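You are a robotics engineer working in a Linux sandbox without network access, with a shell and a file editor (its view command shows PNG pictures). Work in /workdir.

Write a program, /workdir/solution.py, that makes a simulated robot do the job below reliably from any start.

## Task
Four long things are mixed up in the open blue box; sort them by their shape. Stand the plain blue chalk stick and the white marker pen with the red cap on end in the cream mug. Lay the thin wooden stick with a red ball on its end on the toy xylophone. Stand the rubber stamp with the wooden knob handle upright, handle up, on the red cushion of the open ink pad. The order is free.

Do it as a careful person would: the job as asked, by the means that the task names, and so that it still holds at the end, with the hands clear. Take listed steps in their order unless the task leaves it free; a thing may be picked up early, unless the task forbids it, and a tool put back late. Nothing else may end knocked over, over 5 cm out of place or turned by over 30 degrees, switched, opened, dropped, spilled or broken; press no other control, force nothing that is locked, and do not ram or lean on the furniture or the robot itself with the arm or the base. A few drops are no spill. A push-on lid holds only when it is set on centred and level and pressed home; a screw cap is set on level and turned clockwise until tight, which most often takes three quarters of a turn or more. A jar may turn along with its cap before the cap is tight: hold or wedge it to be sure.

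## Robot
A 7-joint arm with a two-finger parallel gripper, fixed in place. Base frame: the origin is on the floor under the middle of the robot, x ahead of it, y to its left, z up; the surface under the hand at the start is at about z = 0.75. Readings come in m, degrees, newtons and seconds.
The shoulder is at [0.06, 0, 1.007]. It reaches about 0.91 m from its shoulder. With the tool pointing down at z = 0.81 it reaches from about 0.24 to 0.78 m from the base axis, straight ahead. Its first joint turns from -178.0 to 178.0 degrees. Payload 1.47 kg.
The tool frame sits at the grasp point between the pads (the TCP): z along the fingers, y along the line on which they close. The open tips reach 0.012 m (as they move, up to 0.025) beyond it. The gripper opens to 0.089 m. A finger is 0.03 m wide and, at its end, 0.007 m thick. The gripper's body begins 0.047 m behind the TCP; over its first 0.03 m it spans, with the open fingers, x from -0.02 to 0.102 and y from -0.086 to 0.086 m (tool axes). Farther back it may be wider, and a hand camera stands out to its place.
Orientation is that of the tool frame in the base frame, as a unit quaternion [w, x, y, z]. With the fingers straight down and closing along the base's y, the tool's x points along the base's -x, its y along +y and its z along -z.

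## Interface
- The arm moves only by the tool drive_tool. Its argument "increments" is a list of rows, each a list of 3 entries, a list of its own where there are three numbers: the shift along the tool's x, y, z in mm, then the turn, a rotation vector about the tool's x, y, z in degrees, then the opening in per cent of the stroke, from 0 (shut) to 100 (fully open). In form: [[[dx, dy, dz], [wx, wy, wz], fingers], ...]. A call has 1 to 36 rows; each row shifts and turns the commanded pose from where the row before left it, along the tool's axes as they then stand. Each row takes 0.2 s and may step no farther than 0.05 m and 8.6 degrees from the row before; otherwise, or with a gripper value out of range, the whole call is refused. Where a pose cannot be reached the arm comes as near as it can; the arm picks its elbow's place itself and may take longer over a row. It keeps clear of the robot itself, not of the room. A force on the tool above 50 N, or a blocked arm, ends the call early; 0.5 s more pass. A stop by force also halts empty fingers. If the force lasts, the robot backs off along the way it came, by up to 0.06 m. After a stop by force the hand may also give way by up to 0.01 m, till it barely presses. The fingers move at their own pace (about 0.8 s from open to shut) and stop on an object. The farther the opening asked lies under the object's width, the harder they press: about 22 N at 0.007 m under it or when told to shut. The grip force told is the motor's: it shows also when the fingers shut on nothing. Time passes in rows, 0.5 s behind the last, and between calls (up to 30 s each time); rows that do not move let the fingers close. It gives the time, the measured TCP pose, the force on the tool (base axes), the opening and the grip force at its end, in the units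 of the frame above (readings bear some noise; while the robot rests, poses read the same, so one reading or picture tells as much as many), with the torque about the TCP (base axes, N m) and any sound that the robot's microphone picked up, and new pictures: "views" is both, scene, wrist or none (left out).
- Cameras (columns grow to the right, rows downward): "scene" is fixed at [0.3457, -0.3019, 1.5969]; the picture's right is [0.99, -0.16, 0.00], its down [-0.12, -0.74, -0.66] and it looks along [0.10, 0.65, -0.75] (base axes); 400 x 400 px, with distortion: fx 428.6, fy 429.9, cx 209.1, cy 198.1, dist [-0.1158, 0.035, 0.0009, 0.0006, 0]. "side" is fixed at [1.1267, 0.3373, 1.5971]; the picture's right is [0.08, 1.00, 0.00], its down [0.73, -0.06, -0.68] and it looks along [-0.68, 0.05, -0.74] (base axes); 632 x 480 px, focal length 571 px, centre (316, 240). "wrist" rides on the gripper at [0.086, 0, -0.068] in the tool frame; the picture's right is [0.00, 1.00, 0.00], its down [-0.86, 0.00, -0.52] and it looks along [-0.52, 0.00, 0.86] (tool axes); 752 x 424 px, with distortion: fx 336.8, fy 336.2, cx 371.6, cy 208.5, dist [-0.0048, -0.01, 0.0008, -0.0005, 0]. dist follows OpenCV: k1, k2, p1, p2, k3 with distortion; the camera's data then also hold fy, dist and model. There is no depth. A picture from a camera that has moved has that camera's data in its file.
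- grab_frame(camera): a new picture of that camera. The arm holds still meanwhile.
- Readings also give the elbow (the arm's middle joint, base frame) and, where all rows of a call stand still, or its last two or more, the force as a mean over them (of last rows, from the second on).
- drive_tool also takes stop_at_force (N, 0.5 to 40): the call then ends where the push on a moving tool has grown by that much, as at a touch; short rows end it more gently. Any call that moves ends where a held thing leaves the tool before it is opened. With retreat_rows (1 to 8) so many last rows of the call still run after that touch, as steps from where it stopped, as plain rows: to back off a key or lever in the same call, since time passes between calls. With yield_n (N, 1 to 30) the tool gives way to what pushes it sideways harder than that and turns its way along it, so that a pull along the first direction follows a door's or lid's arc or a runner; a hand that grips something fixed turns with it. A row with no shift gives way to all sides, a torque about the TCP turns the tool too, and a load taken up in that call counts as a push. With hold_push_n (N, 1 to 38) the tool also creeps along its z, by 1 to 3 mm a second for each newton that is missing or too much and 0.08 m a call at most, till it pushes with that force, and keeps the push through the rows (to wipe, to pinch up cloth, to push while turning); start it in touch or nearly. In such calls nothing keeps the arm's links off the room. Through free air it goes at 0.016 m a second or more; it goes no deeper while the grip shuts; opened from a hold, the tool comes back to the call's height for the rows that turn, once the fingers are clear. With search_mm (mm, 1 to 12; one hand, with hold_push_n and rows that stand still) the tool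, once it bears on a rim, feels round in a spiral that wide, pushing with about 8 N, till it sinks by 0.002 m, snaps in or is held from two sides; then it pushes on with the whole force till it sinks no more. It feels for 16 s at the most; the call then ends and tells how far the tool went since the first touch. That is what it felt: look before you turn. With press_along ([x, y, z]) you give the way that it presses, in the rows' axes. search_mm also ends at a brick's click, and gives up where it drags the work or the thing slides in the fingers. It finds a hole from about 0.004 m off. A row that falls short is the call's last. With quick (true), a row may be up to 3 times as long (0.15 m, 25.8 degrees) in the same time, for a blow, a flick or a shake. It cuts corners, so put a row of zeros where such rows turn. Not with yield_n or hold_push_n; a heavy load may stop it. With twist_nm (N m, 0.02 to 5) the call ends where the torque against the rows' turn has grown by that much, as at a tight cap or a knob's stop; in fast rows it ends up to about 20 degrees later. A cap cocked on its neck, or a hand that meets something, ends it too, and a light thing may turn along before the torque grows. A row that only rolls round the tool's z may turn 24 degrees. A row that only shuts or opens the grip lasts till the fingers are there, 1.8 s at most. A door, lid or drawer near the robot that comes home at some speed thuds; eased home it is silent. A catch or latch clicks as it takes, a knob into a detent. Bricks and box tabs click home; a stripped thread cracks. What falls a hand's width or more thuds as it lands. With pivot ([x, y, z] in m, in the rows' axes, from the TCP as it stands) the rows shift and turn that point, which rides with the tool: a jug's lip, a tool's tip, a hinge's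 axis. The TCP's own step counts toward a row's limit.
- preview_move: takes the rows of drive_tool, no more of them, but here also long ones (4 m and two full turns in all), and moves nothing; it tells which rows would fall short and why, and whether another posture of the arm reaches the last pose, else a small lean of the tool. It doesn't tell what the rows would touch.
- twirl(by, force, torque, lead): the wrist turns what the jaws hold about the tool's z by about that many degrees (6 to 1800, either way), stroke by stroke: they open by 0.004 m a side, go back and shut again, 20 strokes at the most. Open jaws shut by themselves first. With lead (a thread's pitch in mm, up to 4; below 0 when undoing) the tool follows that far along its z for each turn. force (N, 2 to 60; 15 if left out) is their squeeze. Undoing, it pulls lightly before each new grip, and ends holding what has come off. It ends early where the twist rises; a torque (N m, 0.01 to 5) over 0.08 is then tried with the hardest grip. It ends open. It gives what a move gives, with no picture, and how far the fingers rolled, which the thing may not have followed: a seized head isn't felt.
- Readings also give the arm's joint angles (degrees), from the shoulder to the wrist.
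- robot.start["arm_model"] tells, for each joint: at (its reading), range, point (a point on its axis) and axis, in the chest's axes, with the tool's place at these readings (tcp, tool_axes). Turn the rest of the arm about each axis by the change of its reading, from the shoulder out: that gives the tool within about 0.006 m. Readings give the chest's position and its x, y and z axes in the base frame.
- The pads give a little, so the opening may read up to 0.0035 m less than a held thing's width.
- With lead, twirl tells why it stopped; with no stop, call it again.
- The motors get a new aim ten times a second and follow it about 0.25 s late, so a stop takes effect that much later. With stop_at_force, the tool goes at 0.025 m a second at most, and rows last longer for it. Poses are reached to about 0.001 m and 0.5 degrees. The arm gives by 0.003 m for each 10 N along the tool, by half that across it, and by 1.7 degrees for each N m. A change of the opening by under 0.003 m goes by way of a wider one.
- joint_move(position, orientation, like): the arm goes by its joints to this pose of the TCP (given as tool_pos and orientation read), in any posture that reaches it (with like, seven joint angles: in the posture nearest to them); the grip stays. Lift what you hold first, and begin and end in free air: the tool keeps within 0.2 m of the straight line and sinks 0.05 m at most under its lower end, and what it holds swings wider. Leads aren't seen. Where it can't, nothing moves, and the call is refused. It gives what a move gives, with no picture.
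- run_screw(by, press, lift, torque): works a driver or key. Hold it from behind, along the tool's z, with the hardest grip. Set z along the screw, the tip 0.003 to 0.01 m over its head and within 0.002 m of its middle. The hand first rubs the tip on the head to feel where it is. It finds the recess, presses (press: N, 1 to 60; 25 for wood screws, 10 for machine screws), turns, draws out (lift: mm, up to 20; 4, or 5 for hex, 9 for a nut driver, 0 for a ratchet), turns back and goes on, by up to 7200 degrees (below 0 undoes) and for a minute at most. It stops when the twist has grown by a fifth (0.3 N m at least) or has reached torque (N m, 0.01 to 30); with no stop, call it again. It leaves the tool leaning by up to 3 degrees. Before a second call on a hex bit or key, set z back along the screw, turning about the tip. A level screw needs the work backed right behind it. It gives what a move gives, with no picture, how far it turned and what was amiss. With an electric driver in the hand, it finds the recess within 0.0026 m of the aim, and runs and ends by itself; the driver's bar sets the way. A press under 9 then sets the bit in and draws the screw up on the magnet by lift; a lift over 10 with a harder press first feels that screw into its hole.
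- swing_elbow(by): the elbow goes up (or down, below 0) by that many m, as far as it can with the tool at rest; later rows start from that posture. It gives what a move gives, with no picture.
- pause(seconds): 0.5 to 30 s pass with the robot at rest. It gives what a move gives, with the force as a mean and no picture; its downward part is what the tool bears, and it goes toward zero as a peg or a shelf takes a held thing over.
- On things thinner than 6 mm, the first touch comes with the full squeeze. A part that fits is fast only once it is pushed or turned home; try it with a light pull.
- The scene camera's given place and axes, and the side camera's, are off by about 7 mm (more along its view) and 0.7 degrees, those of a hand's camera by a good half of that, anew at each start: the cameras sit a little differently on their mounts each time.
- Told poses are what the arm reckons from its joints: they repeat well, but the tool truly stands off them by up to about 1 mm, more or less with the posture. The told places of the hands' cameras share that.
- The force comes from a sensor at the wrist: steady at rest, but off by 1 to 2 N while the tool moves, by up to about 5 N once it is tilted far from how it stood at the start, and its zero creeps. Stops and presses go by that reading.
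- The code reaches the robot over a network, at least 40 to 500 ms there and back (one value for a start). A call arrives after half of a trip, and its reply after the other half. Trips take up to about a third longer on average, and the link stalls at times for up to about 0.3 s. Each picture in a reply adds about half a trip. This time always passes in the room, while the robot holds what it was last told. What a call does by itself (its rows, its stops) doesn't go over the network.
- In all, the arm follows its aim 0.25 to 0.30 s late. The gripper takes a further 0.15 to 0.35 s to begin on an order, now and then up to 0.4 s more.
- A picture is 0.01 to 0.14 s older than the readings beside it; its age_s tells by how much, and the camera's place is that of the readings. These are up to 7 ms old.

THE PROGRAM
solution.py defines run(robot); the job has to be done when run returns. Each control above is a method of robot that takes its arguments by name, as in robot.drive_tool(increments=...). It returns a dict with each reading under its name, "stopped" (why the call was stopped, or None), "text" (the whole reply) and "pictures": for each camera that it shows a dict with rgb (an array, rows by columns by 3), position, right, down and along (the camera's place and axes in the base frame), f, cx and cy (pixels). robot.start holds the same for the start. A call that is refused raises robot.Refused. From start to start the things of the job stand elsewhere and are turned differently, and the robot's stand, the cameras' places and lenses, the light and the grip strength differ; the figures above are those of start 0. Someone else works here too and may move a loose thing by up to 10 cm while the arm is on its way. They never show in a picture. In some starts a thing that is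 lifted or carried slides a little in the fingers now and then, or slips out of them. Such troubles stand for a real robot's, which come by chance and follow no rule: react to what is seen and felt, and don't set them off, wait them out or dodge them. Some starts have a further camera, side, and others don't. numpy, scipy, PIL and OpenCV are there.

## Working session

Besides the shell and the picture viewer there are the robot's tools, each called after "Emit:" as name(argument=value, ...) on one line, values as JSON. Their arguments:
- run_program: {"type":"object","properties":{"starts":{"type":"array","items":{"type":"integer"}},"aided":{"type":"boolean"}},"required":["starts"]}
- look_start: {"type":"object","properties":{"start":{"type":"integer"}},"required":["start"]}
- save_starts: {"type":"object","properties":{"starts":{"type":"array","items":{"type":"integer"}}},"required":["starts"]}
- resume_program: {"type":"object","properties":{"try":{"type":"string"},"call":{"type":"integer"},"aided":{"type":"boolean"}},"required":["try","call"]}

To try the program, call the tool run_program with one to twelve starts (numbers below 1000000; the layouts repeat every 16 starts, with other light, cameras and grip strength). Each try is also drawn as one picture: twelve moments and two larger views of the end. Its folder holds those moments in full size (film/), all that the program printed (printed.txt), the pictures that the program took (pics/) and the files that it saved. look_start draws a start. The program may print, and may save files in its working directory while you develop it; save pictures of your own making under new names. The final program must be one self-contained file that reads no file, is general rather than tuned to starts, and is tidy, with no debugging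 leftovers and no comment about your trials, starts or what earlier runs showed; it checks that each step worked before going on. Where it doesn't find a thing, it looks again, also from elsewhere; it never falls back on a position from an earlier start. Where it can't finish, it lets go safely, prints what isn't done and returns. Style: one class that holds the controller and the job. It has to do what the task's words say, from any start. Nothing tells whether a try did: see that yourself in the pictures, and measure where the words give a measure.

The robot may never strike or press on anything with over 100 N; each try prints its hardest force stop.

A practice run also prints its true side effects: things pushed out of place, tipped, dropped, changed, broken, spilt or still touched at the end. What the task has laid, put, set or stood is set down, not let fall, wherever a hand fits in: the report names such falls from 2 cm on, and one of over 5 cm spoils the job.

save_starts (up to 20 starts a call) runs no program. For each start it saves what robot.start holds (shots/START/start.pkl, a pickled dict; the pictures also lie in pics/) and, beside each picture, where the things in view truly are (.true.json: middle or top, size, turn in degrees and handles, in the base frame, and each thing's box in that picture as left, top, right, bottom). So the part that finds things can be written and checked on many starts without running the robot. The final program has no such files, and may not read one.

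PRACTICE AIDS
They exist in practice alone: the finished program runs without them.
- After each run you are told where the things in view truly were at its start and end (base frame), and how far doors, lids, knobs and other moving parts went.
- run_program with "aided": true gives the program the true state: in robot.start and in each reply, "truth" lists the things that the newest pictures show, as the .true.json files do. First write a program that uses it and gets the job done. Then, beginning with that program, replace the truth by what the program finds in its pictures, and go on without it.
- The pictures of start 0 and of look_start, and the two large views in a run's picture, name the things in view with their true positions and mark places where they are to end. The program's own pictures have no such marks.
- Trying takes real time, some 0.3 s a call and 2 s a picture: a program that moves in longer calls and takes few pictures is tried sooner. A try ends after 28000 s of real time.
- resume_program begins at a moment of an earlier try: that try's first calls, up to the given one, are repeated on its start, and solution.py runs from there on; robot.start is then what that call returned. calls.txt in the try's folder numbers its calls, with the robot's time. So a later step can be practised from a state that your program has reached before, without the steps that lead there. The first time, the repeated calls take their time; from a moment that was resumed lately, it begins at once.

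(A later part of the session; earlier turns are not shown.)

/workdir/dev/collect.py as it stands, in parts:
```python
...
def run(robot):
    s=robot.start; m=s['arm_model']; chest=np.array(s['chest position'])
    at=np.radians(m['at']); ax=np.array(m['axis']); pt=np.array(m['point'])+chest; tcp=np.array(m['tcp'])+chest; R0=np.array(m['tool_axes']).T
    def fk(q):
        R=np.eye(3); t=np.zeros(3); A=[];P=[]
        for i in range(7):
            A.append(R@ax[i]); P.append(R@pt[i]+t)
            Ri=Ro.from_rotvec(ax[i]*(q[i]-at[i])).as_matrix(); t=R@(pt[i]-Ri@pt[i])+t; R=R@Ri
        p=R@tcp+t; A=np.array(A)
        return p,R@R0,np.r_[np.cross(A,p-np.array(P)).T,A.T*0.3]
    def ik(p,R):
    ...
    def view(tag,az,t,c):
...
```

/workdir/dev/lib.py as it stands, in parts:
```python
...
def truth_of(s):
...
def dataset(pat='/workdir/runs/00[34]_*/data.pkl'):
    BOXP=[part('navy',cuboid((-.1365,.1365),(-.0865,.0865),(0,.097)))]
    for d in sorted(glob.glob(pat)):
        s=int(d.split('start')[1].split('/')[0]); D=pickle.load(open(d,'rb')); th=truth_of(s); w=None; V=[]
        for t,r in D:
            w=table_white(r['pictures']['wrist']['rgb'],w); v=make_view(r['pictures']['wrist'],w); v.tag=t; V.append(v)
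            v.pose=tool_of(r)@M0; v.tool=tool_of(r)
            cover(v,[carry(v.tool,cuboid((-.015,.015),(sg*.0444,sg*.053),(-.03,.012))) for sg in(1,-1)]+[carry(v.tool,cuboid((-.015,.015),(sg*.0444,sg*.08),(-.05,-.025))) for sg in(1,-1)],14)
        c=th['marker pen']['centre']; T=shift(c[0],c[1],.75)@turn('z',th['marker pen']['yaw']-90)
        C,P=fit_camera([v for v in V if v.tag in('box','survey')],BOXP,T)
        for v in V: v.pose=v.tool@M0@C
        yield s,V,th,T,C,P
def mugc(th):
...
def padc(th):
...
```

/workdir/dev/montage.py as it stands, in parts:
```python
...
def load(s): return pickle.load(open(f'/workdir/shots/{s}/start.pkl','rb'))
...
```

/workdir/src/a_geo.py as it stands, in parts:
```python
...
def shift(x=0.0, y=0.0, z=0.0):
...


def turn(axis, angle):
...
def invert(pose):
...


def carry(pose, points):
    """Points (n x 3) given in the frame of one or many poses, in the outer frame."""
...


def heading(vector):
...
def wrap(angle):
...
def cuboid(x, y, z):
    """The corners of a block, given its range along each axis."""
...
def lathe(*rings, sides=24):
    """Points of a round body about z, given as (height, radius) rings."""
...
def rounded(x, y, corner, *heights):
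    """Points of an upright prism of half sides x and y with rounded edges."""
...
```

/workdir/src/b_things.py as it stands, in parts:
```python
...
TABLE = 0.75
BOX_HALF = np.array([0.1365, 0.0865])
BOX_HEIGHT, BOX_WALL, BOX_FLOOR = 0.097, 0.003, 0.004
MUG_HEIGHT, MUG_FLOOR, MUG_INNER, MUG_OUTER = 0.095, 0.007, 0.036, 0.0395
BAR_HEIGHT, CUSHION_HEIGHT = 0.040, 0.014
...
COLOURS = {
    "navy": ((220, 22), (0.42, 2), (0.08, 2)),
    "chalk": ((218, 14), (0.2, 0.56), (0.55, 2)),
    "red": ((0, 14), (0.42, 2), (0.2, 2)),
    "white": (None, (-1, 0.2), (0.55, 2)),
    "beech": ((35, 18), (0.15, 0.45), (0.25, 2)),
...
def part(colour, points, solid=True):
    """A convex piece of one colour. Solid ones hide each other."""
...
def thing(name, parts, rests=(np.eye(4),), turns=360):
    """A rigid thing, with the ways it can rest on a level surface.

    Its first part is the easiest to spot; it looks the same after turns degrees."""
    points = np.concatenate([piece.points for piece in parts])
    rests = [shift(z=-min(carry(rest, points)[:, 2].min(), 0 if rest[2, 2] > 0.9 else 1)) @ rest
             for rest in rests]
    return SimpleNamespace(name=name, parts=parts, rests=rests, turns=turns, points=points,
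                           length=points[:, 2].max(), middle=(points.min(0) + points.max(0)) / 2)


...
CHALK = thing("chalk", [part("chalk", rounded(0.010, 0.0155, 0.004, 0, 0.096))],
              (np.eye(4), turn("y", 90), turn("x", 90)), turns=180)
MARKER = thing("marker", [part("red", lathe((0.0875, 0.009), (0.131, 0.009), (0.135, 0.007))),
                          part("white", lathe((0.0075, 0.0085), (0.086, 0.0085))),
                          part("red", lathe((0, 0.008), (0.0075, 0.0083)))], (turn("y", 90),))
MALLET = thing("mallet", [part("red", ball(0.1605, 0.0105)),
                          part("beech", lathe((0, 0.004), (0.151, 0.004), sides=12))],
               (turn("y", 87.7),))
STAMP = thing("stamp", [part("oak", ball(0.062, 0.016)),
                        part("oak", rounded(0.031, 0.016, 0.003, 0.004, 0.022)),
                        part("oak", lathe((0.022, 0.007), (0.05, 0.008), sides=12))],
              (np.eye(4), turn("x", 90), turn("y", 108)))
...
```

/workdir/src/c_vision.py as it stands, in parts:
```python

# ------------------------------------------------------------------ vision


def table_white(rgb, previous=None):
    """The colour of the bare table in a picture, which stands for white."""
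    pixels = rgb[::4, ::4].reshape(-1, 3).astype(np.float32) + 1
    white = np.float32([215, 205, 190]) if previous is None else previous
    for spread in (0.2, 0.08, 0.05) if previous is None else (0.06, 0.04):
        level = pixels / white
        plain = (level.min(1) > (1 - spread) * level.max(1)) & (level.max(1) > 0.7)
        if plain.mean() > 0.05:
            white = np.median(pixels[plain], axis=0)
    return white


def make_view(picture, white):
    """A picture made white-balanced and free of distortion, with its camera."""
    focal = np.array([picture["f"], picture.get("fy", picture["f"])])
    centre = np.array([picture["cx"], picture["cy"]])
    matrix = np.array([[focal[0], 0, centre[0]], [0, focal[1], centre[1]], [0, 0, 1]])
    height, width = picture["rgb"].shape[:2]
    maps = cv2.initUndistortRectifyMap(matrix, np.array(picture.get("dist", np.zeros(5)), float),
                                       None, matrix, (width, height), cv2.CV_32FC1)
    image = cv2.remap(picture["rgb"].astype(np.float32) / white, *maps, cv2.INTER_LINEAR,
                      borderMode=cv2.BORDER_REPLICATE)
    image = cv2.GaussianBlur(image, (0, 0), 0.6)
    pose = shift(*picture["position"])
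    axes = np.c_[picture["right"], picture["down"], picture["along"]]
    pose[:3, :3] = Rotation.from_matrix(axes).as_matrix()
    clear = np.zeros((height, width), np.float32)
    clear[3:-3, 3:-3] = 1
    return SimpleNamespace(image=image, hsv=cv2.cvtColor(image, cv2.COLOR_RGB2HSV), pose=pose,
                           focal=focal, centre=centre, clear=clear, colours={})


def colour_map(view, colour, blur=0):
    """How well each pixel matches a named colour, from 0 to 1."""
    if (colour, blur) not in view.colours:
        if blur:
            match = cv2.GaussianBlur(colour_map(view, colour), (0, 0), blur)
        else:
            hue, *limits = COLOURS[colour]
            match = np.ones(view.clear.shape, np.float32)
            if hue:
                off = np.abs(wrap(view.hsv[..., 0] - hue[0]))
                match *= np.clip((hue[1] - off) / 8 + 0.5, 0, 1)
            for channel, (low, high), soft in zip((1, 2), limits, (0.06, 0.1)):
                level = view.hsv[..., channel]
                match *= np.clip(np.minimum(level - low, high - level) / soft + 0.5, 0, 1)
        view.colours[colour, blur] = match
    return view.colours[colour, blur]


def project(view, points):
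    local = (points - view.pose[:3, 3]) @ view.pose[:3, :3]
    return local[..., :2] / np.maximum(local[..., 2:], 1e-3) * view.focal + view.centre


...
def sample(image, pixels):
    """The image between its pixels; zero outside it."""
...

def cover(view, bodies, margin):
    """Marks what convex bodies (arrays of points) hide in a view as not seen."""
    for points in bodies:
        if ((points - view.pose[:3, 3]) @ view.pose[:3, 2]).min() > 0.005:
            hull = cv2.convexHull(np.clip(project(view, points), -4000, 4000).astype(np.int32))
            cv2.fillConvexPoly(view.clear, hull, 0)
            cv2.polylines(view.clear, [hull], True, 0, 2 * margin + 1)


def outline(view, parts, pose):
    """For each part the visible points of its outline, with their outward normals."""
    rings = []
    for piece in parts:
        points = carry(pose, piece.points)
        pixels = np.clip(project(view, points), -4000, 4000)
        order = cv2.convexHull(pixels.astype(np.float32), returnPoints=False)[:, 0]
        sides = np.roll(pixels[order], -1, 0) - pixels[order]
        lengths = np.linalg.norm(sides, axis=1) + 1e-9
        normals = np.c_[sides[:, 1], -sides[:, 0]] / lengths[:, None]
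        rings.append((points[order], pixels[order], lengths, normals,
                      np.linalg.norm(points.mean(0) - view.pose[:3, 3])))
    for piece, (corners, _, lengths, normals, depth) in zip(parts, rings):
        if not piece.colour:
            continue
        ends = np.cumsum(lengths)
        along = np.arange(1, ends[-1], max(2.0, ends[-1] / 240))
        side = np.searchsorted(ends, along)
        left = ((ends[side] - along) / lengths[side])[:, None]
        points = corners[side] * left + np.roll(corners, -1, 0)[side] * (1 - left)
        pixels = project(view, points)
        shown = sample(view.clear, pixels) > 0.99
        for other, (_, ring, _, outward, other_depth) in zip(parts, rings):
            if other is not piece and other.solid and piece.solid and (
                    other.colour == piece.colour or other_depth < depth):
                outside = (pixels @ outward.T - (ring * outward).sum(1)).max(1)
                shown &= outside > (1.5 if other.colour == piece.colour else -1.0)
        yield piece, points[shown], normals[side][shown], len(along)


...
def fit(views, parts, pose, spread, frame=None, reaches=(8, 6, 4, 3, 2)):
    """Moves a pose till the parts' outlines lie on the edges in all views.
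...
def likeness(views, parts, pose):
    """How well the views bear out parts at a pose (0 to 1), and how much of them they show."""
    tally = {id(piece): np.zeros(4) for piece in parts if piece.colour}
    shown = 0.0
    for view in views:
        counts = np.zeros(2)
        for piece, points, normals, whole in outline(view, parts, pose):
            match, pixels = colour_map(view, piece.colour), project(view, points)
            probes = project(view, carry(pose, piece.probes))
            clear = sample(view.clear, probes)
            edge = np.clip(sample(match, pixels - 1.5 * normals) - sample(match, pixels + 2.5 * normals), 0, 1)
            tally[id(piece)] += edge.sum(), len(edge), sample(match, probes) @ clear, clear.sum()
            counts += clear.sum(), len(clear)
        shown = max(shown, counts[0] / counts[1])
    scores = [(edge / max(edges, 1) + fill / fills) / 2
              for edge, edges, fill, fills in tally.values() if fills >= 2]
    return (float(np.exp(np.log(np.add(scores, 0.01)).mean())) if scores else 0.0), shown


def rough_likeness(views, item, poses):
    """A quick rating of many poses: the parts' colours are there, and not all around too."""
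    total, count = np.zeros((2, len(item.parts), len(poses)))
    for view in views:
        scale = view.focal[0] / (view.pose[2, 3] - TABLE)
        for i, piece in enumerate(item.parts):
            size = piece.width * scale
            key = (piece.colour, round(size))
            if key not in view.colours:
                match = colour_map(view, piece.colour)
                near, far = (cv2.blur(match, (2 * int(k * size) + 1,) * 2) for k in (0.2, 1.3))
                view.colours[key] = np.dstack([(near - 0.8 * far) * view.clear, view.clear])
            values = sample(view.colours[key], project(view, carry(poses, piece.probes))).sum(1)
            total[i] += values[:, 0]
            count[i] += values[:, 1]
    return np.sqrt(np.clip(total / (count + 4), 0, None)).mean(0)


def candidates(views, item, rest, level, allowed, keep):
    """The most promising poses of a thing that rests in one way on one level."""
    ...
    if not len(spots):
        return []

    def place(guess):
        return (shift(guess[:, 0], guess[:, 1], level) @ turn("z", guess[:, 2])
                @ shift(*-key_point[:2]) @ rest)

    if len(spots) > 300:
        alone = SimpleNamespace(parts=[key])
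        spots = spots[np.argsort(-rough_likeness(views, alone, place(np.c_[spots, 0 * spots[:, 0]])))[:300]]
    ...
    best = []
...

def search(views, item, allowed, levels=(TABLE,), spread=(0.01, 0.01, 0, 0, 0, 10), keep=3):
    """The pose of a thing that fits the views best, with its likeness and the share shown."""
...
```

View /workdir/dev/v.png

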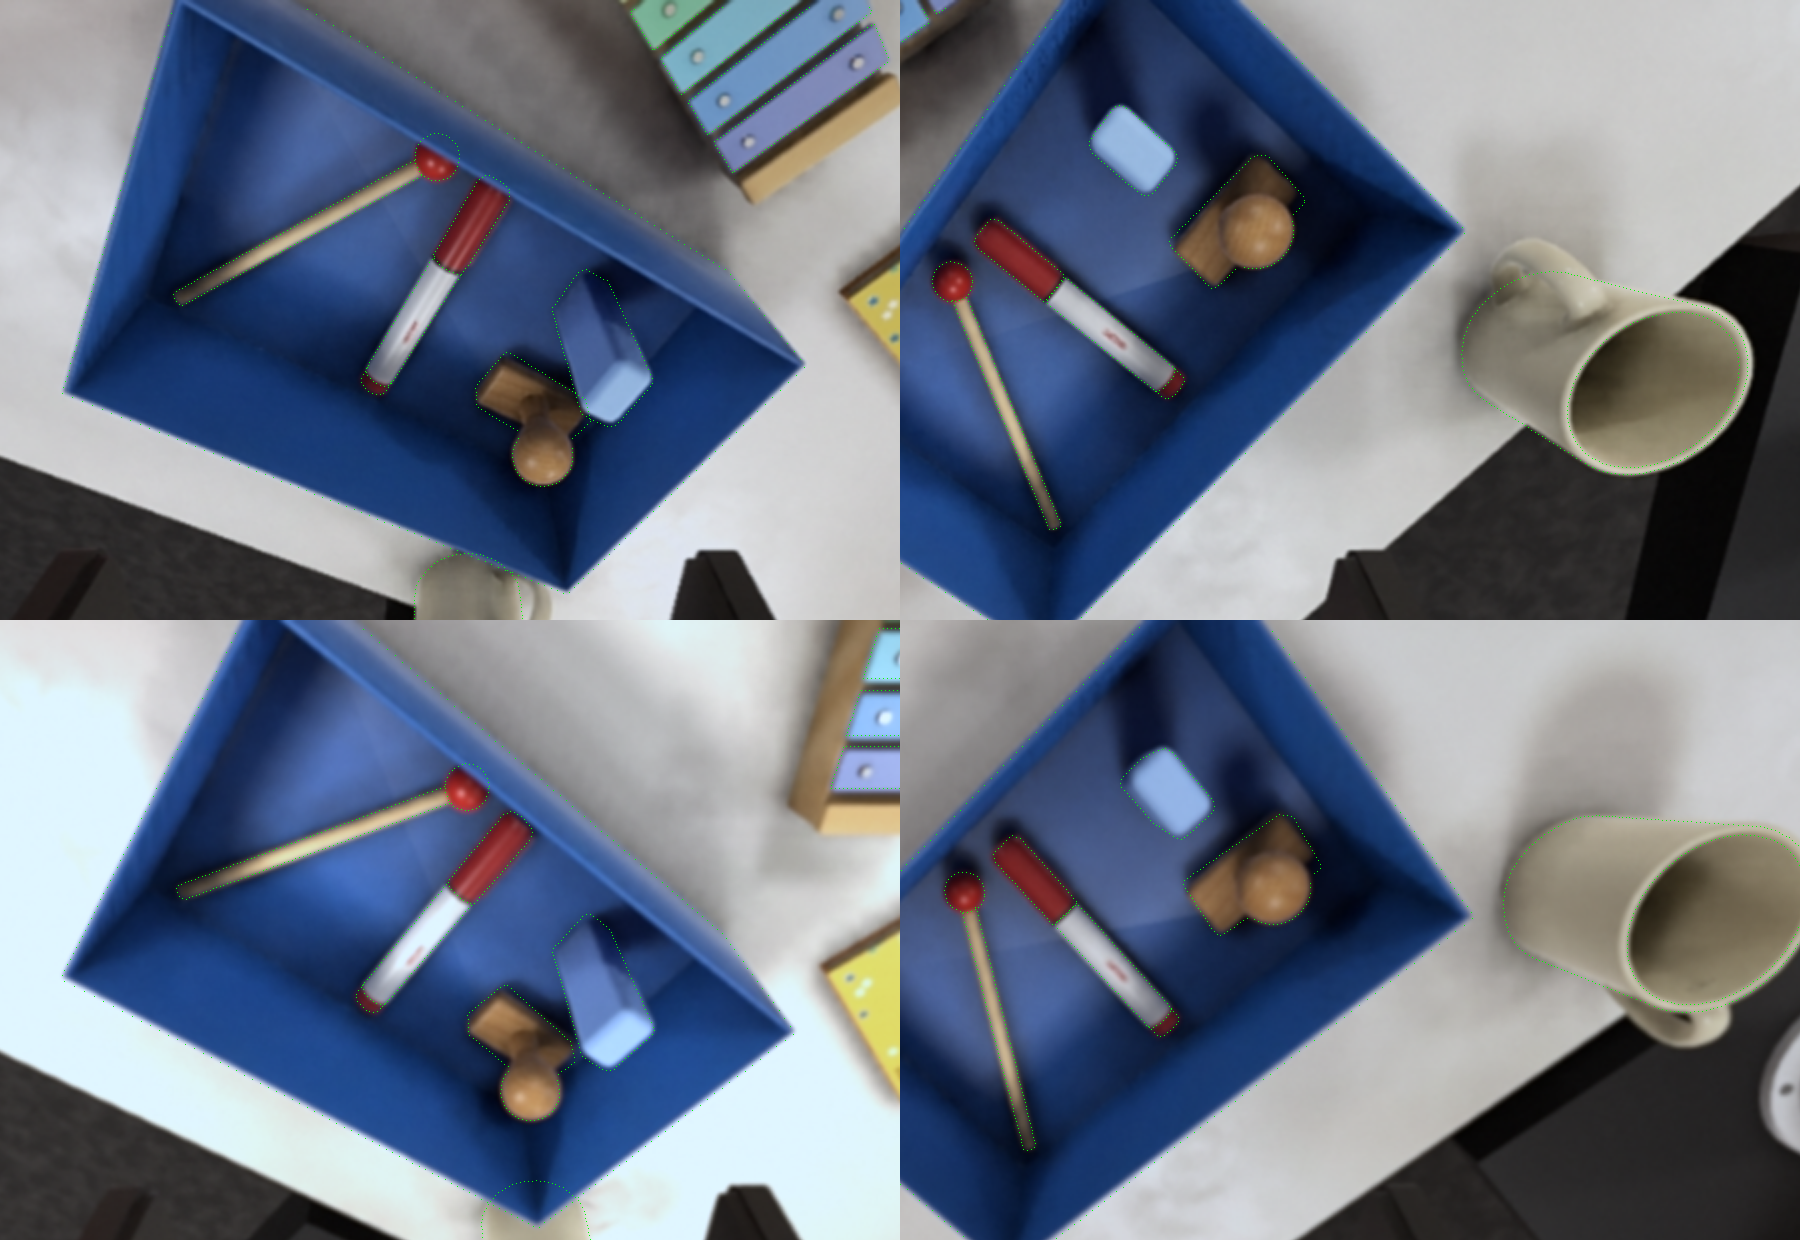

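```bash
cd /workdir
python3 - <<'E'
s=open('/workdir/src/c_vision.py').read()
a=s.index('def table_white'); b=s.index('def make_view')
s=s[:a]+'''def table_white(rgb, previous=None):
    """The colour of the bare table in a picture, which stands for white."""
    pixels = rgb[::4, ::4].reshape(-1, 3).astype(np.float32) + 1
    white = np.float32([215, 205, 190]) if previous is None else previous
    for spread in (0.2, 0.08, 0.05) if previous is None else (0.07,):
        level = pixels / white
        plain = (level.min(1) > (1 - spread) * level.max(1)) & (level.max(1) > 0.7)
        sound = plain & (pixels.max(1) < 250)
        if previous is None and sound.mean() > 0.01:
            bright = pixels[sound, 1] >= np.median(pixels[sound, 1])
            white = np.median(pixels[sound][bright], axis=0)
        if plain.mean() > 0.05:
            white = white * np.percentile(pixels[plain, 1], 60) / white[1]
    return white.astype(np.float32)


'''+s[b:]
s=s.replace('''    image = cv2.remap(picture["rgb"].astype(np.float32) / white, *maps, cv2.INTER_LINEAR,
                      borderMode=cv2.BORDER_REPLICATE)
''','''    image = np.minimum(picture["rgb"].astype(np.float32) / white, 255 / white.max())
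    image = cv2.remap(image, *maps, cv2.INTER_LINEAR, borderMode=cv2.BORDER_REPLICATE)
''')
s=s.replace("clear=clear, colours={})","clear=clear, colours={}, blobs={})")
a=s.index('def colour_map'); b=s.index('def project')
s=s[:a]+'''def colour_map(view, colour):
    """How well each pixel matches a named colour, from 0 to 1."""
    if colour not in view.colours:
        hue, *limits = COLOURS[colour]
        match = np.ones(view.clear.shape, np.float32)
        if hue:
            match *= np.clip((hue[1] - np.abs(wrap(view.hsv[..., 0] - hue[0]))) / 8 + 0.5, 0, 1)
        for channel, (low, high), soft in zip((1, 2), limits, (0.06, 0.1)):
            level = view.hsv[..., channel]
            match *= np.clip(np.minimum(level - low, high - level) / soft + 0.5, 0, 1)
        view.colours[colour] = match
    return view.colours[colour]


'''+s[b:]
a=s.index('def cover'); b=s.index('def outline')
s=s[:a]+'''def silhouette(view, bodies, margin):
    """The pixels of convex bodies (arrays of points), widened by a margin."""
    mask = np.zeros(view.clear.shape, np.float32)
    for points in bodies:
        points = points[(points - view.pose[:3, 3]) @ view.pose[:3, 2] > 0.005]
        if len(points):
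            hull = cv2.convexHull(np.clip(project(view, points), -4000, 4000).astype(np.int32))
            cv2.fillConvexPoly(mask, hull, 1)
            cv2.polylines(mask, [hull], True, 1, 2 * margin + 1)
    return mask


def masked(view, hidden=(), within=None, margin=3):
    """The same view without what some bodies hide, and only within others if given."""
    clear = view.clear * (1 - silhouette(view, hidden, margin))
    if within is not None:
        clear *= silhouette(view, within, margin)
    return SimpleNamespace(**{**vars(view), "clear": clear, "blobs": {}})


'''+s[b:]
s=s.replace('''        scale = view.focal[0] / (view.pose[2, 3] - TABLE)
''','''        distance = np.median(np.linalg.norm(carry(poses, item.middle[None])[:, 0] - view.pose[:3, 3], axis=1))
''').replace('''            size = piece.width * scale
            key = (piece.colour, round(size))
            if key not in view.colours:''','''            size = round(1.25 ** round(np.log(piece.width * view.focal[0] / distance) / np.log(1.25)))
            key = piece.colour, size
            if key not in view.blobs:''').replace("view.colours[key]","view.blobs[key]")
s=s.replace("alone = SimpleNamespace(parts=[key])","alone = SimpleNamespace(parts=[key], middle=item.middle)")
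a=s.index('def search')
s=s[:a]+'''def sighting(views, item, pose):
    """A pose with its score: its likeness, less when little of the thing is shown."""
    score, shown = likeness(views, item.parts, pose)
    return pose, score * min(1.0, shown / 0.5)


def search(views, item, allowed, levels=(TABLE,), rests=None, spread=ON_A_LEVEL, keep=3):
    """The pose of a thing that fits the views best, with its score.

    allowed tells for places (n x 2) whether the thing's first part may be there."""
    found = [sighting(views, item, fit(views, item.parts, pose, spread, reaches=(10, 7, 4, 3)))
             for level in levels for rest in rests or item.rests
             for pose in candidates(views, item, rest, level, allowed, keep)]
    return max(found, key=lambda entry: entry[1], default=(None, 0.0))


def around(point, radius):
    return lambda spots: np.linalg.norm(spots - point[:2], axis=1) < radius


def fit_in_hand(view, item, tool, held):
    """How a thing sits between the fingers (its pose in the tool frame), with its score."""
    pads = tool @ shift(z=0.012)
    x, z, angle = (grid.ravel() for grid in np.meshgrid(
        np.arange(-0.018, 0.019, 0.003), np.arange(-0.009, 0.022, 0.003), np.arange(-60, 61, 5.0)))
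    expected = tool @ held
    poses = pads @ shift(x, 0, z) @ turn("y", angle) @ invert(pads) @ expected
    rating = rough_likeness([view], item, poses) - 2 * np.hypot(x, z) - 0.001 * np.abs(angle)
    best = None, 0.0
    for start, bonus in ((expected, 0.04), (poses[rating.argmax()], 0.0)):
        pose = fit([view], item.parts, start, IN_THE_FINGERS, pads, reaches=(20, 14, 9, 6, 4, 3))
        score = sighting([view], item, pose)[1] + bonus
        if score > best[1]:
            best = invert(tool) @ pose, score
    return best


def clutter_heights(views):
    """A map of how high unknown things may stand: space before bare table is free."""
    x, y = np.meshgrid(MAP_CELLS, MAP_CELLS, indexing="ij")
    heights = np.full(x.shape, TABLE)
    bare = [cv2.blur(colour_map(view, "bare") * view.clear, (5, 5)) for view in views]
    for z in TABLE + np.arange(0.005, 0.1, 0.01):
        points = np.dstack([x, y, np.full(x.shape, z)])
        free = np.any([sample(mask, project(view, points)) > 0.7 for view, mask in zip(views, bare)], axis=0)
        heights[~free] = z + 0.005
    return heights
'''
s=s.replace('''# ------------------------------------------------------------------ vision

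''','''# ------------------------------------------------------------------ vision

# How freely a fitted pose may shift along x, y, z and turn about them.
ON_A_LEVEL = (0.01, 0.01, 0, 0, 0, 10)
ANY_WAY = (0.01, 0.01, 0.005, 8, 8, 10)
IN_THE_FINGERS = (0.004, 0.001, 0.005, 1, 6, 1)
MAP_CELLS = np.arange(-1.1, 1.1, 0.01)

''')
open('/workdir/src/c_vision.py','w').write(s)
s=open('/workdir/src/b_things.py').read()
s=s.replace('''    "beech"''','''    "bare": (None, (-1, 0.13), (0.4, 2)),
    "beech"''')
s=s.replace("rounded(0.031, 0.016, 0.003, 0.004, 0.022)","rounded(0.0305, 0.0155, 0.004, 0.006, 0.021)")
s=s.replace('''    rests = [shift(z=-min(carry(rest, points)[:, 2].min(), 0 if rest[2, 2] > 0.9 else 1)) @ rest
             for rest in rests]
    return SimpleNamespace(name=name, parts=parts, rests=rests, turns=turns, points=points,
                           length=points[:, 2].max(), middle=(points.min(0) + points.max(0)) / 2)
''','''    points = np.r_[points, points * [1, 1, 0] if foot else np.zeros((1, 3))]
    item = SimpleNamespace(name=name, parts=parts, turns=turns, points=points,
                           length=points[:, 2].max(), middle=(points.min(0) + points.max(0)) / 2)
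    item.rests = [resting(item, rest) for rest in rests]
    return item


def resting(item, pose):
    """The pose raised so that the thing's lowest point is at z = 0."""
    return shift(z=-carry(pose, item.points)[:, 2].min()) @ pose
''').replace("    points = np.r_[points, points * [1, 1, 0] if foot else np.zeros((1, 3))]\n","    points = np.r_[points, np.zeros((1, 3))]\n")
s=s.replace('''                        part("oak", lathe((0.022, 0.007), (0.05, 0.008), sides=12))],''','''                        part("oak", lathe((0.021, 0.007), (0.05, 0.008), sides=12)),
                        part(None, rounded(0.029, 0.014, 0.002, 0, 0.006), solid=False)],''')
s=s.replace('''    item = SimpleNamespace(name=name, parts=parts,''','''    item = SimpleNamespace(name=name, parts=[piece for piece in parts if piece.colour], pieces=parts,''')
open('/workdir/src/b_things.py','w').write(s)
s=open('/workdir/src/c_vision.py').read()
s=s.replace("        if not piece.colour:\n            continue\n","").replace(" for piece in parts if piece.colour}"," for piece in parts}")
open('/workdir/src/c_vision.py','w').write(s)
s=open('/workdir/dev/lib.py').read()
s=s.replace("            cover(v,[carry","            v.clear=masked(v,[carry").replace("for sg in(1,-1)],14)","for sg in(1,-1)],margin=14).clear")
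open('/workdir/dev/lib.py','w').write(s)
E
cat > src/d_arm.py <<'E'


# ------------------------------------------------------------ arm and hand

STROKE = 0.0889
FINGER_HALF = 0.015


def fingertip(opening):
    """How far the fingertips reach beyond the TCP; they swing on parallel links."""
    return np.sqrt(0.055 ** 2 - (0.0355 - (STROKE - opening) / 2) ** 2) - 0.0299


def taper(near, far):
    """The corners of a body between two rectangles, each given as (z, x range, y range)."""
    return np.concatenate([cuboid(x, y, (z,)) for z, x, y in (near, far)])


def finger_bodies(opening):
    tip, inner, across = fingertip(opening), opening / 2, (-FINGER_HALF, FINGER_HALF)
    blade = taper((tip, across, (inner, inner + 0.007)), (tip - 0.036, across, (inner, inner + 0.010)))
    root = taper((tip - 0.036, across, (inner, inner + 0.014)),
                 (tip - 0.066, across, (inner + 0.004, inner + 0.036)))
    return [body * [1, side, 1] for body in (blade, root) for side in (1, -1)]


def hand_bodies(opening):
    """The gripper without its fingers: knuckles, body, side block, camera, bracket and wrist."""
    wide = 0.058 + 0.028 * opening / STROKE
    return [taper((fingertip(opening) - 0.06, (-0.01, 0.01), (-wide, wide)), (-0.085, (-0.01, 0.01), (-wide, wide))),
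            taper((-0.047, (-0.02, 0.02), (-0.053, 0.053)), (-0.077, (-0.023, 0.023), (-0.053, 0.053))),
            taper((-0.077, (-0.023, 0.023), (-0.053, 0.053)), (-0.15, (-0.04, 0.04), (-0.05, 0.05))),
            taper((-0.085, (-0.05, -0.02), (-0.02, 0.02)), (-0.135, (-0.052, -0.02), (-0.02, 0.02))),
            taper((-0.052, (0.07, 0.104), (-0.023, 0.023)), (-0.092, (0.07, 0.112), (-0.023, 0.023))),
            taper((-0.075, (0.07, 0.1), (-0.012, 0.012)), (-0.145, (0.02, 0.05), (-0.012, 0.012))),
            taper((-0.15, (-0.042, 0.042), (-0.042, 0.042)), (-0.27, (-0.048, 0.048), (-0.048, 0.048)))]


def skin(bodies, spacing):
    """Points all over the faces of eight-cornered bodies."""
    points = []
    for body in bodies:
        corners = body.reshape(2, 2, 2, 3)
        steps = [np.linspace(0, 1, int(np.linalg.norm(np.diff(corners, axis=k), axis=-1).max() / spacing) + 2)
                 for k in range(3)]
        grid = np.stack(np.meshgrid(*steps, indexing="ij"), -1).reshape(-1, 3)
        grid = grid[((grid == 0) | (grid == 1)).any(1)]
        points.append(np.einsum("ni,nj,nk,ijkc->nc", *(np.c_[1 - t, t] for t in grid.T), corners))
    return np.concatenate(points)


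def make_arm(model, chest):
    """The arm's joints in the base frame, from the robot's own model of them."""
    tool = shift(*(chest + model["tcp"]))
    tool[:3, :3] = Rotation.from_matrix(np.transpose(model["tool_axes"])).as_matrix()
    axes = np.array(model["axis"])
    axes /= np.linalg.norm(axes, axis=1, keepdims=True)
    return SimpleNamespace(at=np.array(model["at"]), limits=np.array(model["range"]), axes=axes,
                           points=chest + model["point"], tool=tool, shoulder=chest + model["point"][1])


def forward(arm, joints):
    """For postures (n x 7): the tool poses, and each joint's axis and a point on it."""
    pose = np.tile(np.eye(4), (len(joints), 1, 1))
    axes, points = np.zeros((2, len(joints), 7, 3))
    for i, (axis, point) in enumerate(zip(arm.axes, arm.points)):
        axes[:, i], points[:, i] = pose[:, :3, :3] @ axis, pose[:, :3, :3] @ point + pose[:, :3, 3]
        angle = np.radians(joints[:, i] - arm.at[i])[:, None, None]
        cross = np.zeros((4, 4))
        cross[:3, :3] = np.cross(np.eye(3), axis)
        cross[:3, 3] = -np.cross(axis, point)
        pose = pose + np.sin(angle) * (pose @ cross) + (1 - np.cos(angle)) * (pose @ (cross @ cross))
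    return pose @ arm.tool, axes, points


def postures(arm, tools):
    """Elbow-up joint angles for tool poses, and how awkward each is (inf: out of reach)."""
    wrist = tools[:, :3, 3] - 0.25 * tools[:, :3, 2] - arm.shoulder
    bearing = heading(wrist)
    joints = np.tile([0.0, 0, 0, 105, 0, 70, 0], (len(tools), 1))
    joints[:, 0] = bearing
    joints[:, 1] = np.interp(np.hypot(wrist[:, 0], wrist[:, 1]), (0.2, 0.75), (-30, 50))
    joints[:, 6] = wrap(bearing - heading(tools[:, :3, 1]) - 90)
    ease = np.array([1, 1, 0.15, 1, 0.6, 1, 1])
    for _ in range(25):
        poses, axes, points = forward(arm, joints)
        turning = np.cross(poses[:, :3, :3], tools[:, :3, :3], axis=1).sum(2) / 2
        error = np.c_[tools[:, :3, 3] - poses[:, :3, 3], 0.3 * turning]
        slopes = np.concatenate([np.cross(axes, poses[:, None, :3, 3] - points), 0.3 * axes], axis=2)
        weighted = slopes * ease[:, None]
        step = (weighted @ np.linalg.solve(np.swapaxes(slopes, 1, 2) @ weighted + 5e-4 * np.eye(6),
                                           error[..., None]))[..., 0]
        joints += np.degrees(step / np.maximum(1, np.abs(step).max(1, keepdims=True) / 0.4))
    joints = wrap(joints)
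    room = np.minimum(joints - arm.limits[:, 0], arm.limits[:, 1] - joints).min(1)
    hand = carry(tools, np.array([[0, 0, 0], [0.09, 0, -0.07], [0, 0, -0.1], [0, 0, -0.25]])) - arm.shoulder
    from_column = np.hypot(hand[..., 0], hand[..., 1]).min(1)
    stretch = np.linalg.norm(points[:, 4] - arm.shoulder, axis=1)
    cost = (np.exp((12 - room) / 8) + np.exp((0.16 - from_column) / 0.02) + np.exp((stretch - 0.635) / 0.01)
            + (joints[:, 2] / 60) ** 2 + (joints[:, 4] / 110) ** 2 + (joints[:, 6] / 250) ** 2
            + np.exp(-(joints[:, 5] / 15) ** 2) * (joints[:, 4] / 30) ** 2)
    flipped = np.einsum("nij,nij->n", poses[:, :3, :3], tools[:, :3, :3]) < 2.9
    cost[(np.linalg.norm(error, axis=1) > 0.001) | flipped | (room < 6) | (from_column < 0.14)] = np.inf
    return joints, cost


def between(start, end, stride, sweep=6.0):
    """Poses along the straight way from one pose to another, without the first."""
    turning = Rotation.from_matrix(start[:3, :3].T @ end[:3, :3]).as_rotvec()
    count = int(max(np.linalg.norm(end[:3, 3] - start[:3, 3]) / stride,
                    np.degrees(np.linalg.norm(turning)) / sweep)) + 1
    shares = np.arange(1, count + 1)[:, None] / count
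    poses = shift(*(start[:3, 3] + shares * (end[:3, 3] - start[:3, 3])).T)
    poses[:, :3, :3] = start[:3, :3] @ Rotation.from_rotvec(shares * turning).as_matrix()
    return poses


def swing(arm, start, end, tool, goal, load, floor):
    """Poses along a gentle sweep of the joints that keeps the load's points above a height."""
    shares = np.linspace(0, 1, 120)
    poses = forward(arm, start + shares[:, None] * (end - start))[0]
    first, last = (Rotation.from_matrix(poses[i, :3, :3].T @ pose[:3, :3]).as_rotvec()
                   for i, pose in ((0, tool), (-1, goal)))
    poses[:, :3, :3] = poses[:, :3, :3] @ Rotation.from_rotvec(
        np.outer(1 - shares, first) + np.outer(shares, last)).as_matrix()
    poses[:, :3, 3] += (np.outer(1 - shares, tool[:3, 3] - poses[0, :3, 3])
                        + np.outer(shares, goal[:3, 3] - poses[-1, :3, 3]))
    lowest = carry(poses, load)[..., 2].min(1)
    poses[:, 2, 3] += np.maximum(lowest[0] + shares * (lowest[-1] - lowest[0]),
                                 min(floor, lowest[0], lowest[-1])) - lowest
    steps = invert(poses[:-1]) @ poses[1:]
    effort = np.r_[0, np.cumsum(np.maximum(np.linalg.norm(steps[:, :3, 3], axis=1) / 0.035,
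                                           np.degrees(Rotation.from_matrix(steps[:, :3, :3]).magnitude()) / 6))]
    pace = np.sin(np.linspace(0, np.pi, int(effort[-1] * 1.35) + 5)[1:-1]) ** 0.5
    marks = np.interp(np.cumsum(pace) / pace.sum() * effort[-1], effort, np.arange(len(poses)))
    return poses[np.round(marks).astype(int)]
E
cat > src/e_plan.py <<'E'


# ---------------------------------------------------------------- planning

CARRY_HEIGHT = TABLE + 0.12   # what moves over the table stays above this
FINGER_GAP = 0.0018           # between the fingertips and the surface under a lying thing


def block(pose, points):
    """An obstacle: the bounding block of points, placed at a pose."""
    low, high = points.min(0), points.max(0)
    return invert(pose @ shift(*(low + high) / 2)), (high - low) / 2


def blocks_of(item, pose):
    return [block(pose, piece.points) for piece in item.pieces]


def box_walls(pose):
    x, y = BOX_HALF
    walls = ([cuboid((side * x, side * (x - BOX_WALL)), (-y, y), (0, BOX_HEIGHT)) for side in (1, -1)]
             + [cuboid((-x, x), (side * y, side * (y - BOX_WALL)), (0, BOX_HEIGHT)) for side in (1, -1)])
    return [block(pose, wall) for wall in walls]


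def inside(pose, half, points, margin=0.0):
    """Whether points lie over a rectangle of half sides half at a pose."""
    local = (points[..., :2] - pose[:2, 3]) @ pose[:2, :2]
    return (np.abs(local) < np.add(half, margin)).all(-1)


def ground(world, points):
    """The height of the known surface under points."""
    height = np.full(points.shape[:-1], TABLE)
    for pose, half, level in world.surfaces:
        height[inside(pose, half, points)] = level
    return height


def clearance(world, poses, points, blocks=(), with_ground=False):
    """For each pose, the least distance of the points it carries from all obstacles."""
    places = carry(poses, points)
    low = places[..., 2] < CARRY_HEIGHT + 0.04
    near = places[low]
    distance = near[:, 2] - ground(world, near) if with_ground else np.full(len(near), 0.05)
    for inverse, half in [*world.blocks, *blocks]:
        outside = np.abs(carry(inverse, near)) - half
        distance = np.minimum(distance, np.linalg.norm(np.maximum(outside, 0), axis=1))
    radial = np.linalg.norm(near[:, :2] - world.mug[:2, 3], axis=1)
    distance = np.minimum(distance, np.hypot(np.maximum(0, np.maximum(MUG_INNER - radial, radial - MUG_OUTER)),
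                                             np.maximum(0, near[:, 2] - TABLE - MUG_HEIGHT)))
    distances = np.full(low.shape, 0.05)
    distances[low] = distance
    return distances.min(1)


def crowding(room, least):
    """The cost of coming close to an obstacle."""
    return np.where(room > least, 2 * np.exp((least - np.maximum(room, 0)) / 0.004), np.inf)


def hand_cost(world, tools, opening, blocks=()):
    """What it costs to have the hand at these poses; blocks are those of the thing it handles."""
    fingers, body = skin(finger_bodies(opening), 0.005), skin(hand_bodies(opening), 0.008)
    corners = carry(tools, np.concatenate(finger_bodies(opening)))
    cost = np.where((corners[..., 2] - ground(world, corners)).min(1) > 0.0005, 0.0, np.inf)
    for points, extra, with_ground, least in ((fingers, (), False, 0.002), (body, blocks, True, 0.004)):
        open_ = np.flatnonzero(np.isfinite(cost))
        for some in np.array_split(open_, len(open_) // 100 + 1):
            cost[some] += crowding(clearance(world, tools[some], points, extra, with_ground), least)
    places = carry(tools, np.r_[fingers[::6], body[::6]])
    cells = np.clip(np.round((places[..., :2] - MAP_CELLS[0]) / 0.01).astype(int), 0, len(MAP_CELLS) - 1)
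    return cost + 60 * np.clip(world.clutter[cells[..., 0], cells[..., 1]] - places[..., 2], 0, None).max(1)


def tool_cost(world, tools, openings, blocks=()):
    """The cost of working at these tool poses and coming to them from above."""
    lean = np.degrees(np.arccos(np.clip(-tools[:, 2, 2], -1, 1)))
    cost = np.where(lean < 68, (lean / 55) ** 4, np.inf)
    for opening in np.unique(openings):
        some = np.isfinite(cost) & (openings == opening)
        if some.any():
            cost[some] += hand_cost(world, tools[some], opening, blocks)
    for rise in (0.0, 0.11):
        some = np.isfinite(cost)
        if some.any():
            cost[some] += postures(world.arm, shift(z=rise) @ tools[some])[1] / 2
    return cost


def grips(item, pose):
    """Where a thing may be pinched: (place along it, closing direction, width, cost)."""
    if item is CHALK:
        return [(place, pose[:3, axis], width, extra + 0.2 * (place == 0.048))
                for place in (0.012, 0.025, 0.048, 0.071, 0.084)
                for axis, width, extra in ((0, 0.02, 0.0), (1, 0.031, 0.3))]
    if item is STAMP and pose[2, 2] > 0.8:
        return [(0.062, turn("z", angle)[:3, 0], 0.032, 0.0) for angle in range(0, 180, 15)]
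    across = np.cross(UP, pose[:3, 2]) + 1e-6 * pose[:3, 0]
    across /= np.linalg.norm(across)
    if item is STAMP:
        return [(0.062, across, 0.032, 0.0), (0.013, pose[:3, 0], 0.062, 0.6), (0.013, pose[:3, 1], 0.032, 0.6)]
    if item is MARKER:
        places = [(place, 0.018, 0.3 * abs(place - 0.0675) / 0.05 + 0.1 * (place < 0.06))
                  for place in (0.015, 0.025, 0.035, 0.05, 0.0675, 0.1, 0.11, 0.12)]
    else:
        places = [(place, 0.008, 12 * abs(place - 0.105)) for place in (0.03, 0.06, 0.085, 0.105, 0.125)]
    rolls = [(Rotation.from_rotvec(np.radians(roll) * pose[:3, 2]).apply(across), abs(roll) / 12)
             for roll in (0, 12, -12)]
    return [(place, closing, width, cost + extra) for place, width, cost in places for closing, extra in rolls]


def grasps(world, item, pose):
    """Ways to take a thing: tool poses, with the width gripped, the opening and a cost."""
    tilts = np.arange(-56, 57, 8.0)
    entries = []
    for place, closing, width, cost in grips(item, pose):
        if abs(closing[2]) > 0.6:
            continue
        point = carry(pose, place * UP[None])[0]
        for y in (closing, -closing):
            z = y[2] * y - UP
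            z /= np.linalg.norm(z)
            grip = shift(*point)
            grip[:3, :3] = np.c_[np.cross(y, z), y, z]
            for spare, extra in ((0.024, 0.0), (0.012, 0.8)):
                tools = grip @ turn("y", tilts) @ shift(z=0.013 - fingertip(width))
                tips = carry(tools, np.concatenate(finger_bodies(width + spare)[:2] + finger_bodies(width)[:2]))
                rise = np.maximum(0, (ground(world, tips) + FINGER_GAP - tips[..., 2]).max(1))
                pads = carry(tools, cuboid((-FINGER_HALF, FINGER_HALF), (0,), (fingertip(width),)))
                bite = point[2] - rise - pads[..., 2].min(1)
                entries += [(tool, width, width + spare, cost + extra + (tilt / 70) ** 2 + np.exp((0.002 - depth) / 0.002))
                            for tool, tilt, depth in zip(shift(z=rise) @ tools, tilts, bite) if depth > 0.002]
    tools, widths, openings, costs = (np.array(column) for column in zip(*entries))
    return SimpleNamespace(tools=tools, held=invert(tools) @ pose, widths=widths, openings=openings,
                           costs=costs + tool_cost(world, tools, openings, blocks_of(item, pose)))


def release_opening(width):
    return width + 0.007


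def load_cost(world, item, poses):
    """The cost of the thing itself coming close to obstacles at these poses."""
    corners = [piece.points for piece in item.pieces]
    points = np.concatenate([share * body + (1 - share) * body[::-1] * [0, 0, 1] + (1 - share) * body * [1, 1, 0]
                             for body in corners for share in np.linspace(0.5, 1, 6)])
    return crowding(clearance(world, poses, points), 0.002)


def end_over_end(item):
    return shift(z=item.length) @ turn("x", 180)


def goals(world, item):
    """The poses in which a thing is where it belongs, with a cost for each."""
    entries = []
    if item is STAMP:
        entries = [(world.pad @ shift(x, 0, CUSHION_HEIGHT) @ turn("z", half + off), (off / 18) ** 2 + 50 * abs(x))
                   for half in (0, 180) for off in (0, 12, -12, 24, -24) for x in (0, 0.01, -0.01)]
    elif item is MALLET:
        lying = shift(-item.length / 2) @ item.rests[0]
        entries = [(world.xylophone @ shift(-0.004, 0, BAR_HEIGHT) @ turn("z", half + off) @ lying @ turn("z", roll),
                    (off / 8) ** 2) for half in (0, 180) for off in (0, 8, -8) for roll in range(0, 360, 12)]
    else:
        floor = shift(*world.mug[:2, 3], TABLE + MUG_FLOOR)
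        if item is CHALK:
            spots = [(floor @ turn("z", angle) @ shift(side), 100 * (0.009 - abs(side)))
                     for angle in range(0, 360, 20) for side in (0.009, -0.009, 0.004, -0.004)]
        else:
            x, y = (grid.ravel() for grid in np.meshgrid(*[np.arange(-0.024, 0.025, 0.002)] * 2))
            places = (floor @ shift(x, y))[np.hypot(x, y) < 0.025]
            room = clearance(world, places, np.outer(np.arange(0, 0.11, 0.01), UP))
            spots = [(places[room.argmax()] @ turn("z", angle), 0.0) for angle in range(0, 360, 20)]
        entries = [(pose @ end, cost) for pose, cost in spots for end in (np.eye(4), end_over_end(item))]
    poses, costs = (np.array(column) for column in zip(*entries))
    return poses, costs + load_cost(world, item, poses)


def stages(world, item):
    """Poses on the box's floor from which a thing could be taken anew, with a cost for each."""
    ends = [np.eye(4)] + ([end_over_end(item)] if item is CHALK else [])
    centred = shift(*-carry(item.rests[0], item.middle[None])[0, :2]) @ item.rests[0]
    poses = np.array([world.box @ shift(x, 0, BOX_FLOOR) @ turn("z", angle) @ centred @ end
                      for x in (0, 0.045, -0.045) for angle in range(0, 360, 45) for end in ends])
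    return poses, load_cost(world, item, poses)


def placings(world, held, widths, poses, costs):
    """The cost of setting a thing down at each pose (columns) with each hold (rows)."""
    tools = poses[None] @ invert(held)[:, None]
    total = np.tile(costs, (len(held), 1)) + (np.degrees(np.arcsin(np.clip(tools[..., 2, 1], -1, 1))) / 20) ** 2
    some = total < 6
    openings = np.tile(release_opening(widths)[:, None], len(poses))
    total[some] += tool_cost(world, tools[some], openings[some])
    total[~some] = np.inf
    return total


def plan_direct(world, item, pose, poses, costs, budget=60):
    """The best grasp for bringing a thing to one of some poses: (cost, grasp, pose index)."""
    options = grasps(world, item, pose)
    down = -(poses[None, :, 2, :3] * options.held[:, None, 2, :3]).sum(-1)
    promise = options.costs + (np.degrees(np.arccos(np.clip(down.max(1), -1, 1))) / 55) ** 4
    order = [i for i in np.argsort(promise) if promise[i] < 10]
    best = np.inf, None, None
    for first in range(0, len(order), budget):
        some = order[first:first + budget]
        if promise[some[0]] > best[0] - 0.3:
            break
        total = options.costs[some, None] + placings(world, options.held[some], options.widths[some], poses, costs)
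        row, column = np.unravel_index(total.argmin(), total.shape)
        if total[row, column] < best[0]:
            i = some[row]
            best = total[row, column], SimpleNamespace(
                held=options.held[i], width=options.widths[i], opening=options.openings[i]), column
    return best
E
cat > dev/t5.py <<'E'
from lib import *
def world_of(s):
    th=truth_of(s); st=load(s); arm=make_arm(st['arm_model'],np.array(st['chest position']))
    c=th['marker pen']['centre']; box=shift(c[0],c[1],.75)@turn('z',th['marker pen']['yaw']-90)
    pad=shift(*padc(th),.75)@turn('z',th['ink pad']['yaw']); t=th['toy xylophone']; xy=shift(*t['centre'][:2],.75)@turn('z',t['yaw']+90)
    w=SimpleNamespace(arm=arm,box=box,pad=pad,xylophone=xy,mug=shift(*mugc(th),.75),blocks=box_walls(box),clutter=np.zeros((220,220)),
      surfaces=[(box,BOX_HALF,.754),(pad,(.055,.036),.764),(xy,(.097,.04),.79)])
    P={}
    for it,n in [(CHALK,'chalk stick'),(STAMP,'rubber stamp'),(MARKER,'marker pen'),(MALLET,'xylophone mallet')]:
        t=th[n]; r=it.rests[0]; P[it.name]=shift(*t['centre'][:2],.754)@turn('z',t['yaw'])@shift(*-carry(r,it.middle[None])[0,:2])@r
    return w,P
def desc(w,T):
    q,c=postures(w.arm,T[None]); return f'lean {np.degrees(np.arccos(-T[2,2])):.0f} camup {T[2,0]:+.1f} q {q[0].round().astype(int)}'
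if __name__=='__main__':
  for s in map(int,sys.argv[1:]):
    w,P=world_of(s); walls=w.blocks; items=[CHALK,STAMP,MALLET,MARKER]
    for k,it in enumerate(items):
        w.blocks=walls+[b for o in items if o is not it for b in blocks_of(o,P[o.name])]
        t0=time.time(); poses,costs=goals(w,it); c,g,j=plan_direct(w,it,P[it.name],poses,costs)
        if g: print(s,it.name,round(c,2),desc(w,P[it.name]@invert(g.held)),'->',desc(w,poses[j]@invert(g.held)),round(time.time()-t0,1))
        else: print(s,it.name,'none',round(time.time()-t0,1))
        if g: P[it.name]=poses[j]
E
cd dev; python3 t5.py 0 3 14 6 8
```

```text
0 chalk 1.52 lean 8 camup -0.1 q [ 31  20   0 110   5  57  28] -> lean 8 camup -0.1 q [ 41 -21   0 157  -2  52  -8] 7.5
0 stamp 2.31 lean 24 camup +0.4 q [  28    7    1  137   40   38 -109] -> lean 24 camup +0.4 q [71 58 -1 58 -5 40 14] 6.2
0 mallet 1.91 lean 16 camup +0.3 q [ 51  34  -3 103 -21  42  96] -> lean 16 camup +0.3 q [ 26  40  -2  88 -14  40  49] 1.4
0 marker none 3.6
3 chalk 1.51 lean 8 camup -0.1 q [-26  24   0 104   3  60  18] -> lean 8 camup -0.1 q [-21 -21   0 157   2  52   8] 4.0
3 stamp 3.98 lean 48 camup -0.7 q [-10  45  -2  81 -18  98 -23] -> lean 48 camup -0.7 q [  33   66  -10   53  -44   33 -103] 7.1
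3 mallet 1.97 lean 16 camup +0.3 q [ -6  32  -3 108 -22  37  86] -> lean 16 camup +0.3 q [-27  50   2  70  14  50 -58] 1.3
3 marker none 3.3
14 chalk 1.37 lean 0 camup +0.0 q [ 33  15   0 118   0  47  33] -> lean 0 camup +0.0 q [ 18 -14   0 152   0  42   8] 3.9
14 stamp 3.59 lean 40 camup -0.6 q [ 44  38  -1  88 -10  92 -14] -> lean 40 camup -0.6 q [  77   64   -6   56  -23   25 -138] 6.6
14 mallet 2.26 lean 16 camup +0.3 q [  40   37    3   97   18   52 -118] -> lean 16 camup +0.3 q [ 22  49   2  74  12  45 -46] 1.2
14 marker none 3.5
6 chalk 1.42 lean 8 camup +0.1 q [-51  35   1  89   7  51 -54] -> lean 8 camup +0.1 q [-65  39   0  82  -1  50   5] 4.1
6 stamp 0.58 lean 16 camup -0.3 q [-46  34  -3  95 -19  52 -82] -> lean 16 camup -0.3 q [ 18  -1   0 140   9  56  21] 2.6
6 mallet 3.1 lean 20 camup +0.3 q [-46  24   5 122  33  24 -38] -> lean 20 camup +0.3 q [-29  55  -2  64 -11  44  73] 1.3
6 marker none 3.5
8 chalk 2.18 lean 16 camup -0.3 q [ 24  21   1 107   7  66  21] -> lean 16 camup -0.3 q [ 26 -33   0 165  -1  64  -3] 7.0
8 stamp 0.72 lean 16 camup -0.3 q [ 33  14   0 122  -4  60 -10] -> lean 16 camup -0.3 q [  67   41   -2   83  -13   44 -129] 2.5
8 mallet 1.96 lean 16 camup +0.3 q [ 47  28  -3 113 -24  37  95] -> lean 16 camup +0.3 q [ 25  45   3  79  16  50 -73] 1.3
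8 marker none 3.1
```

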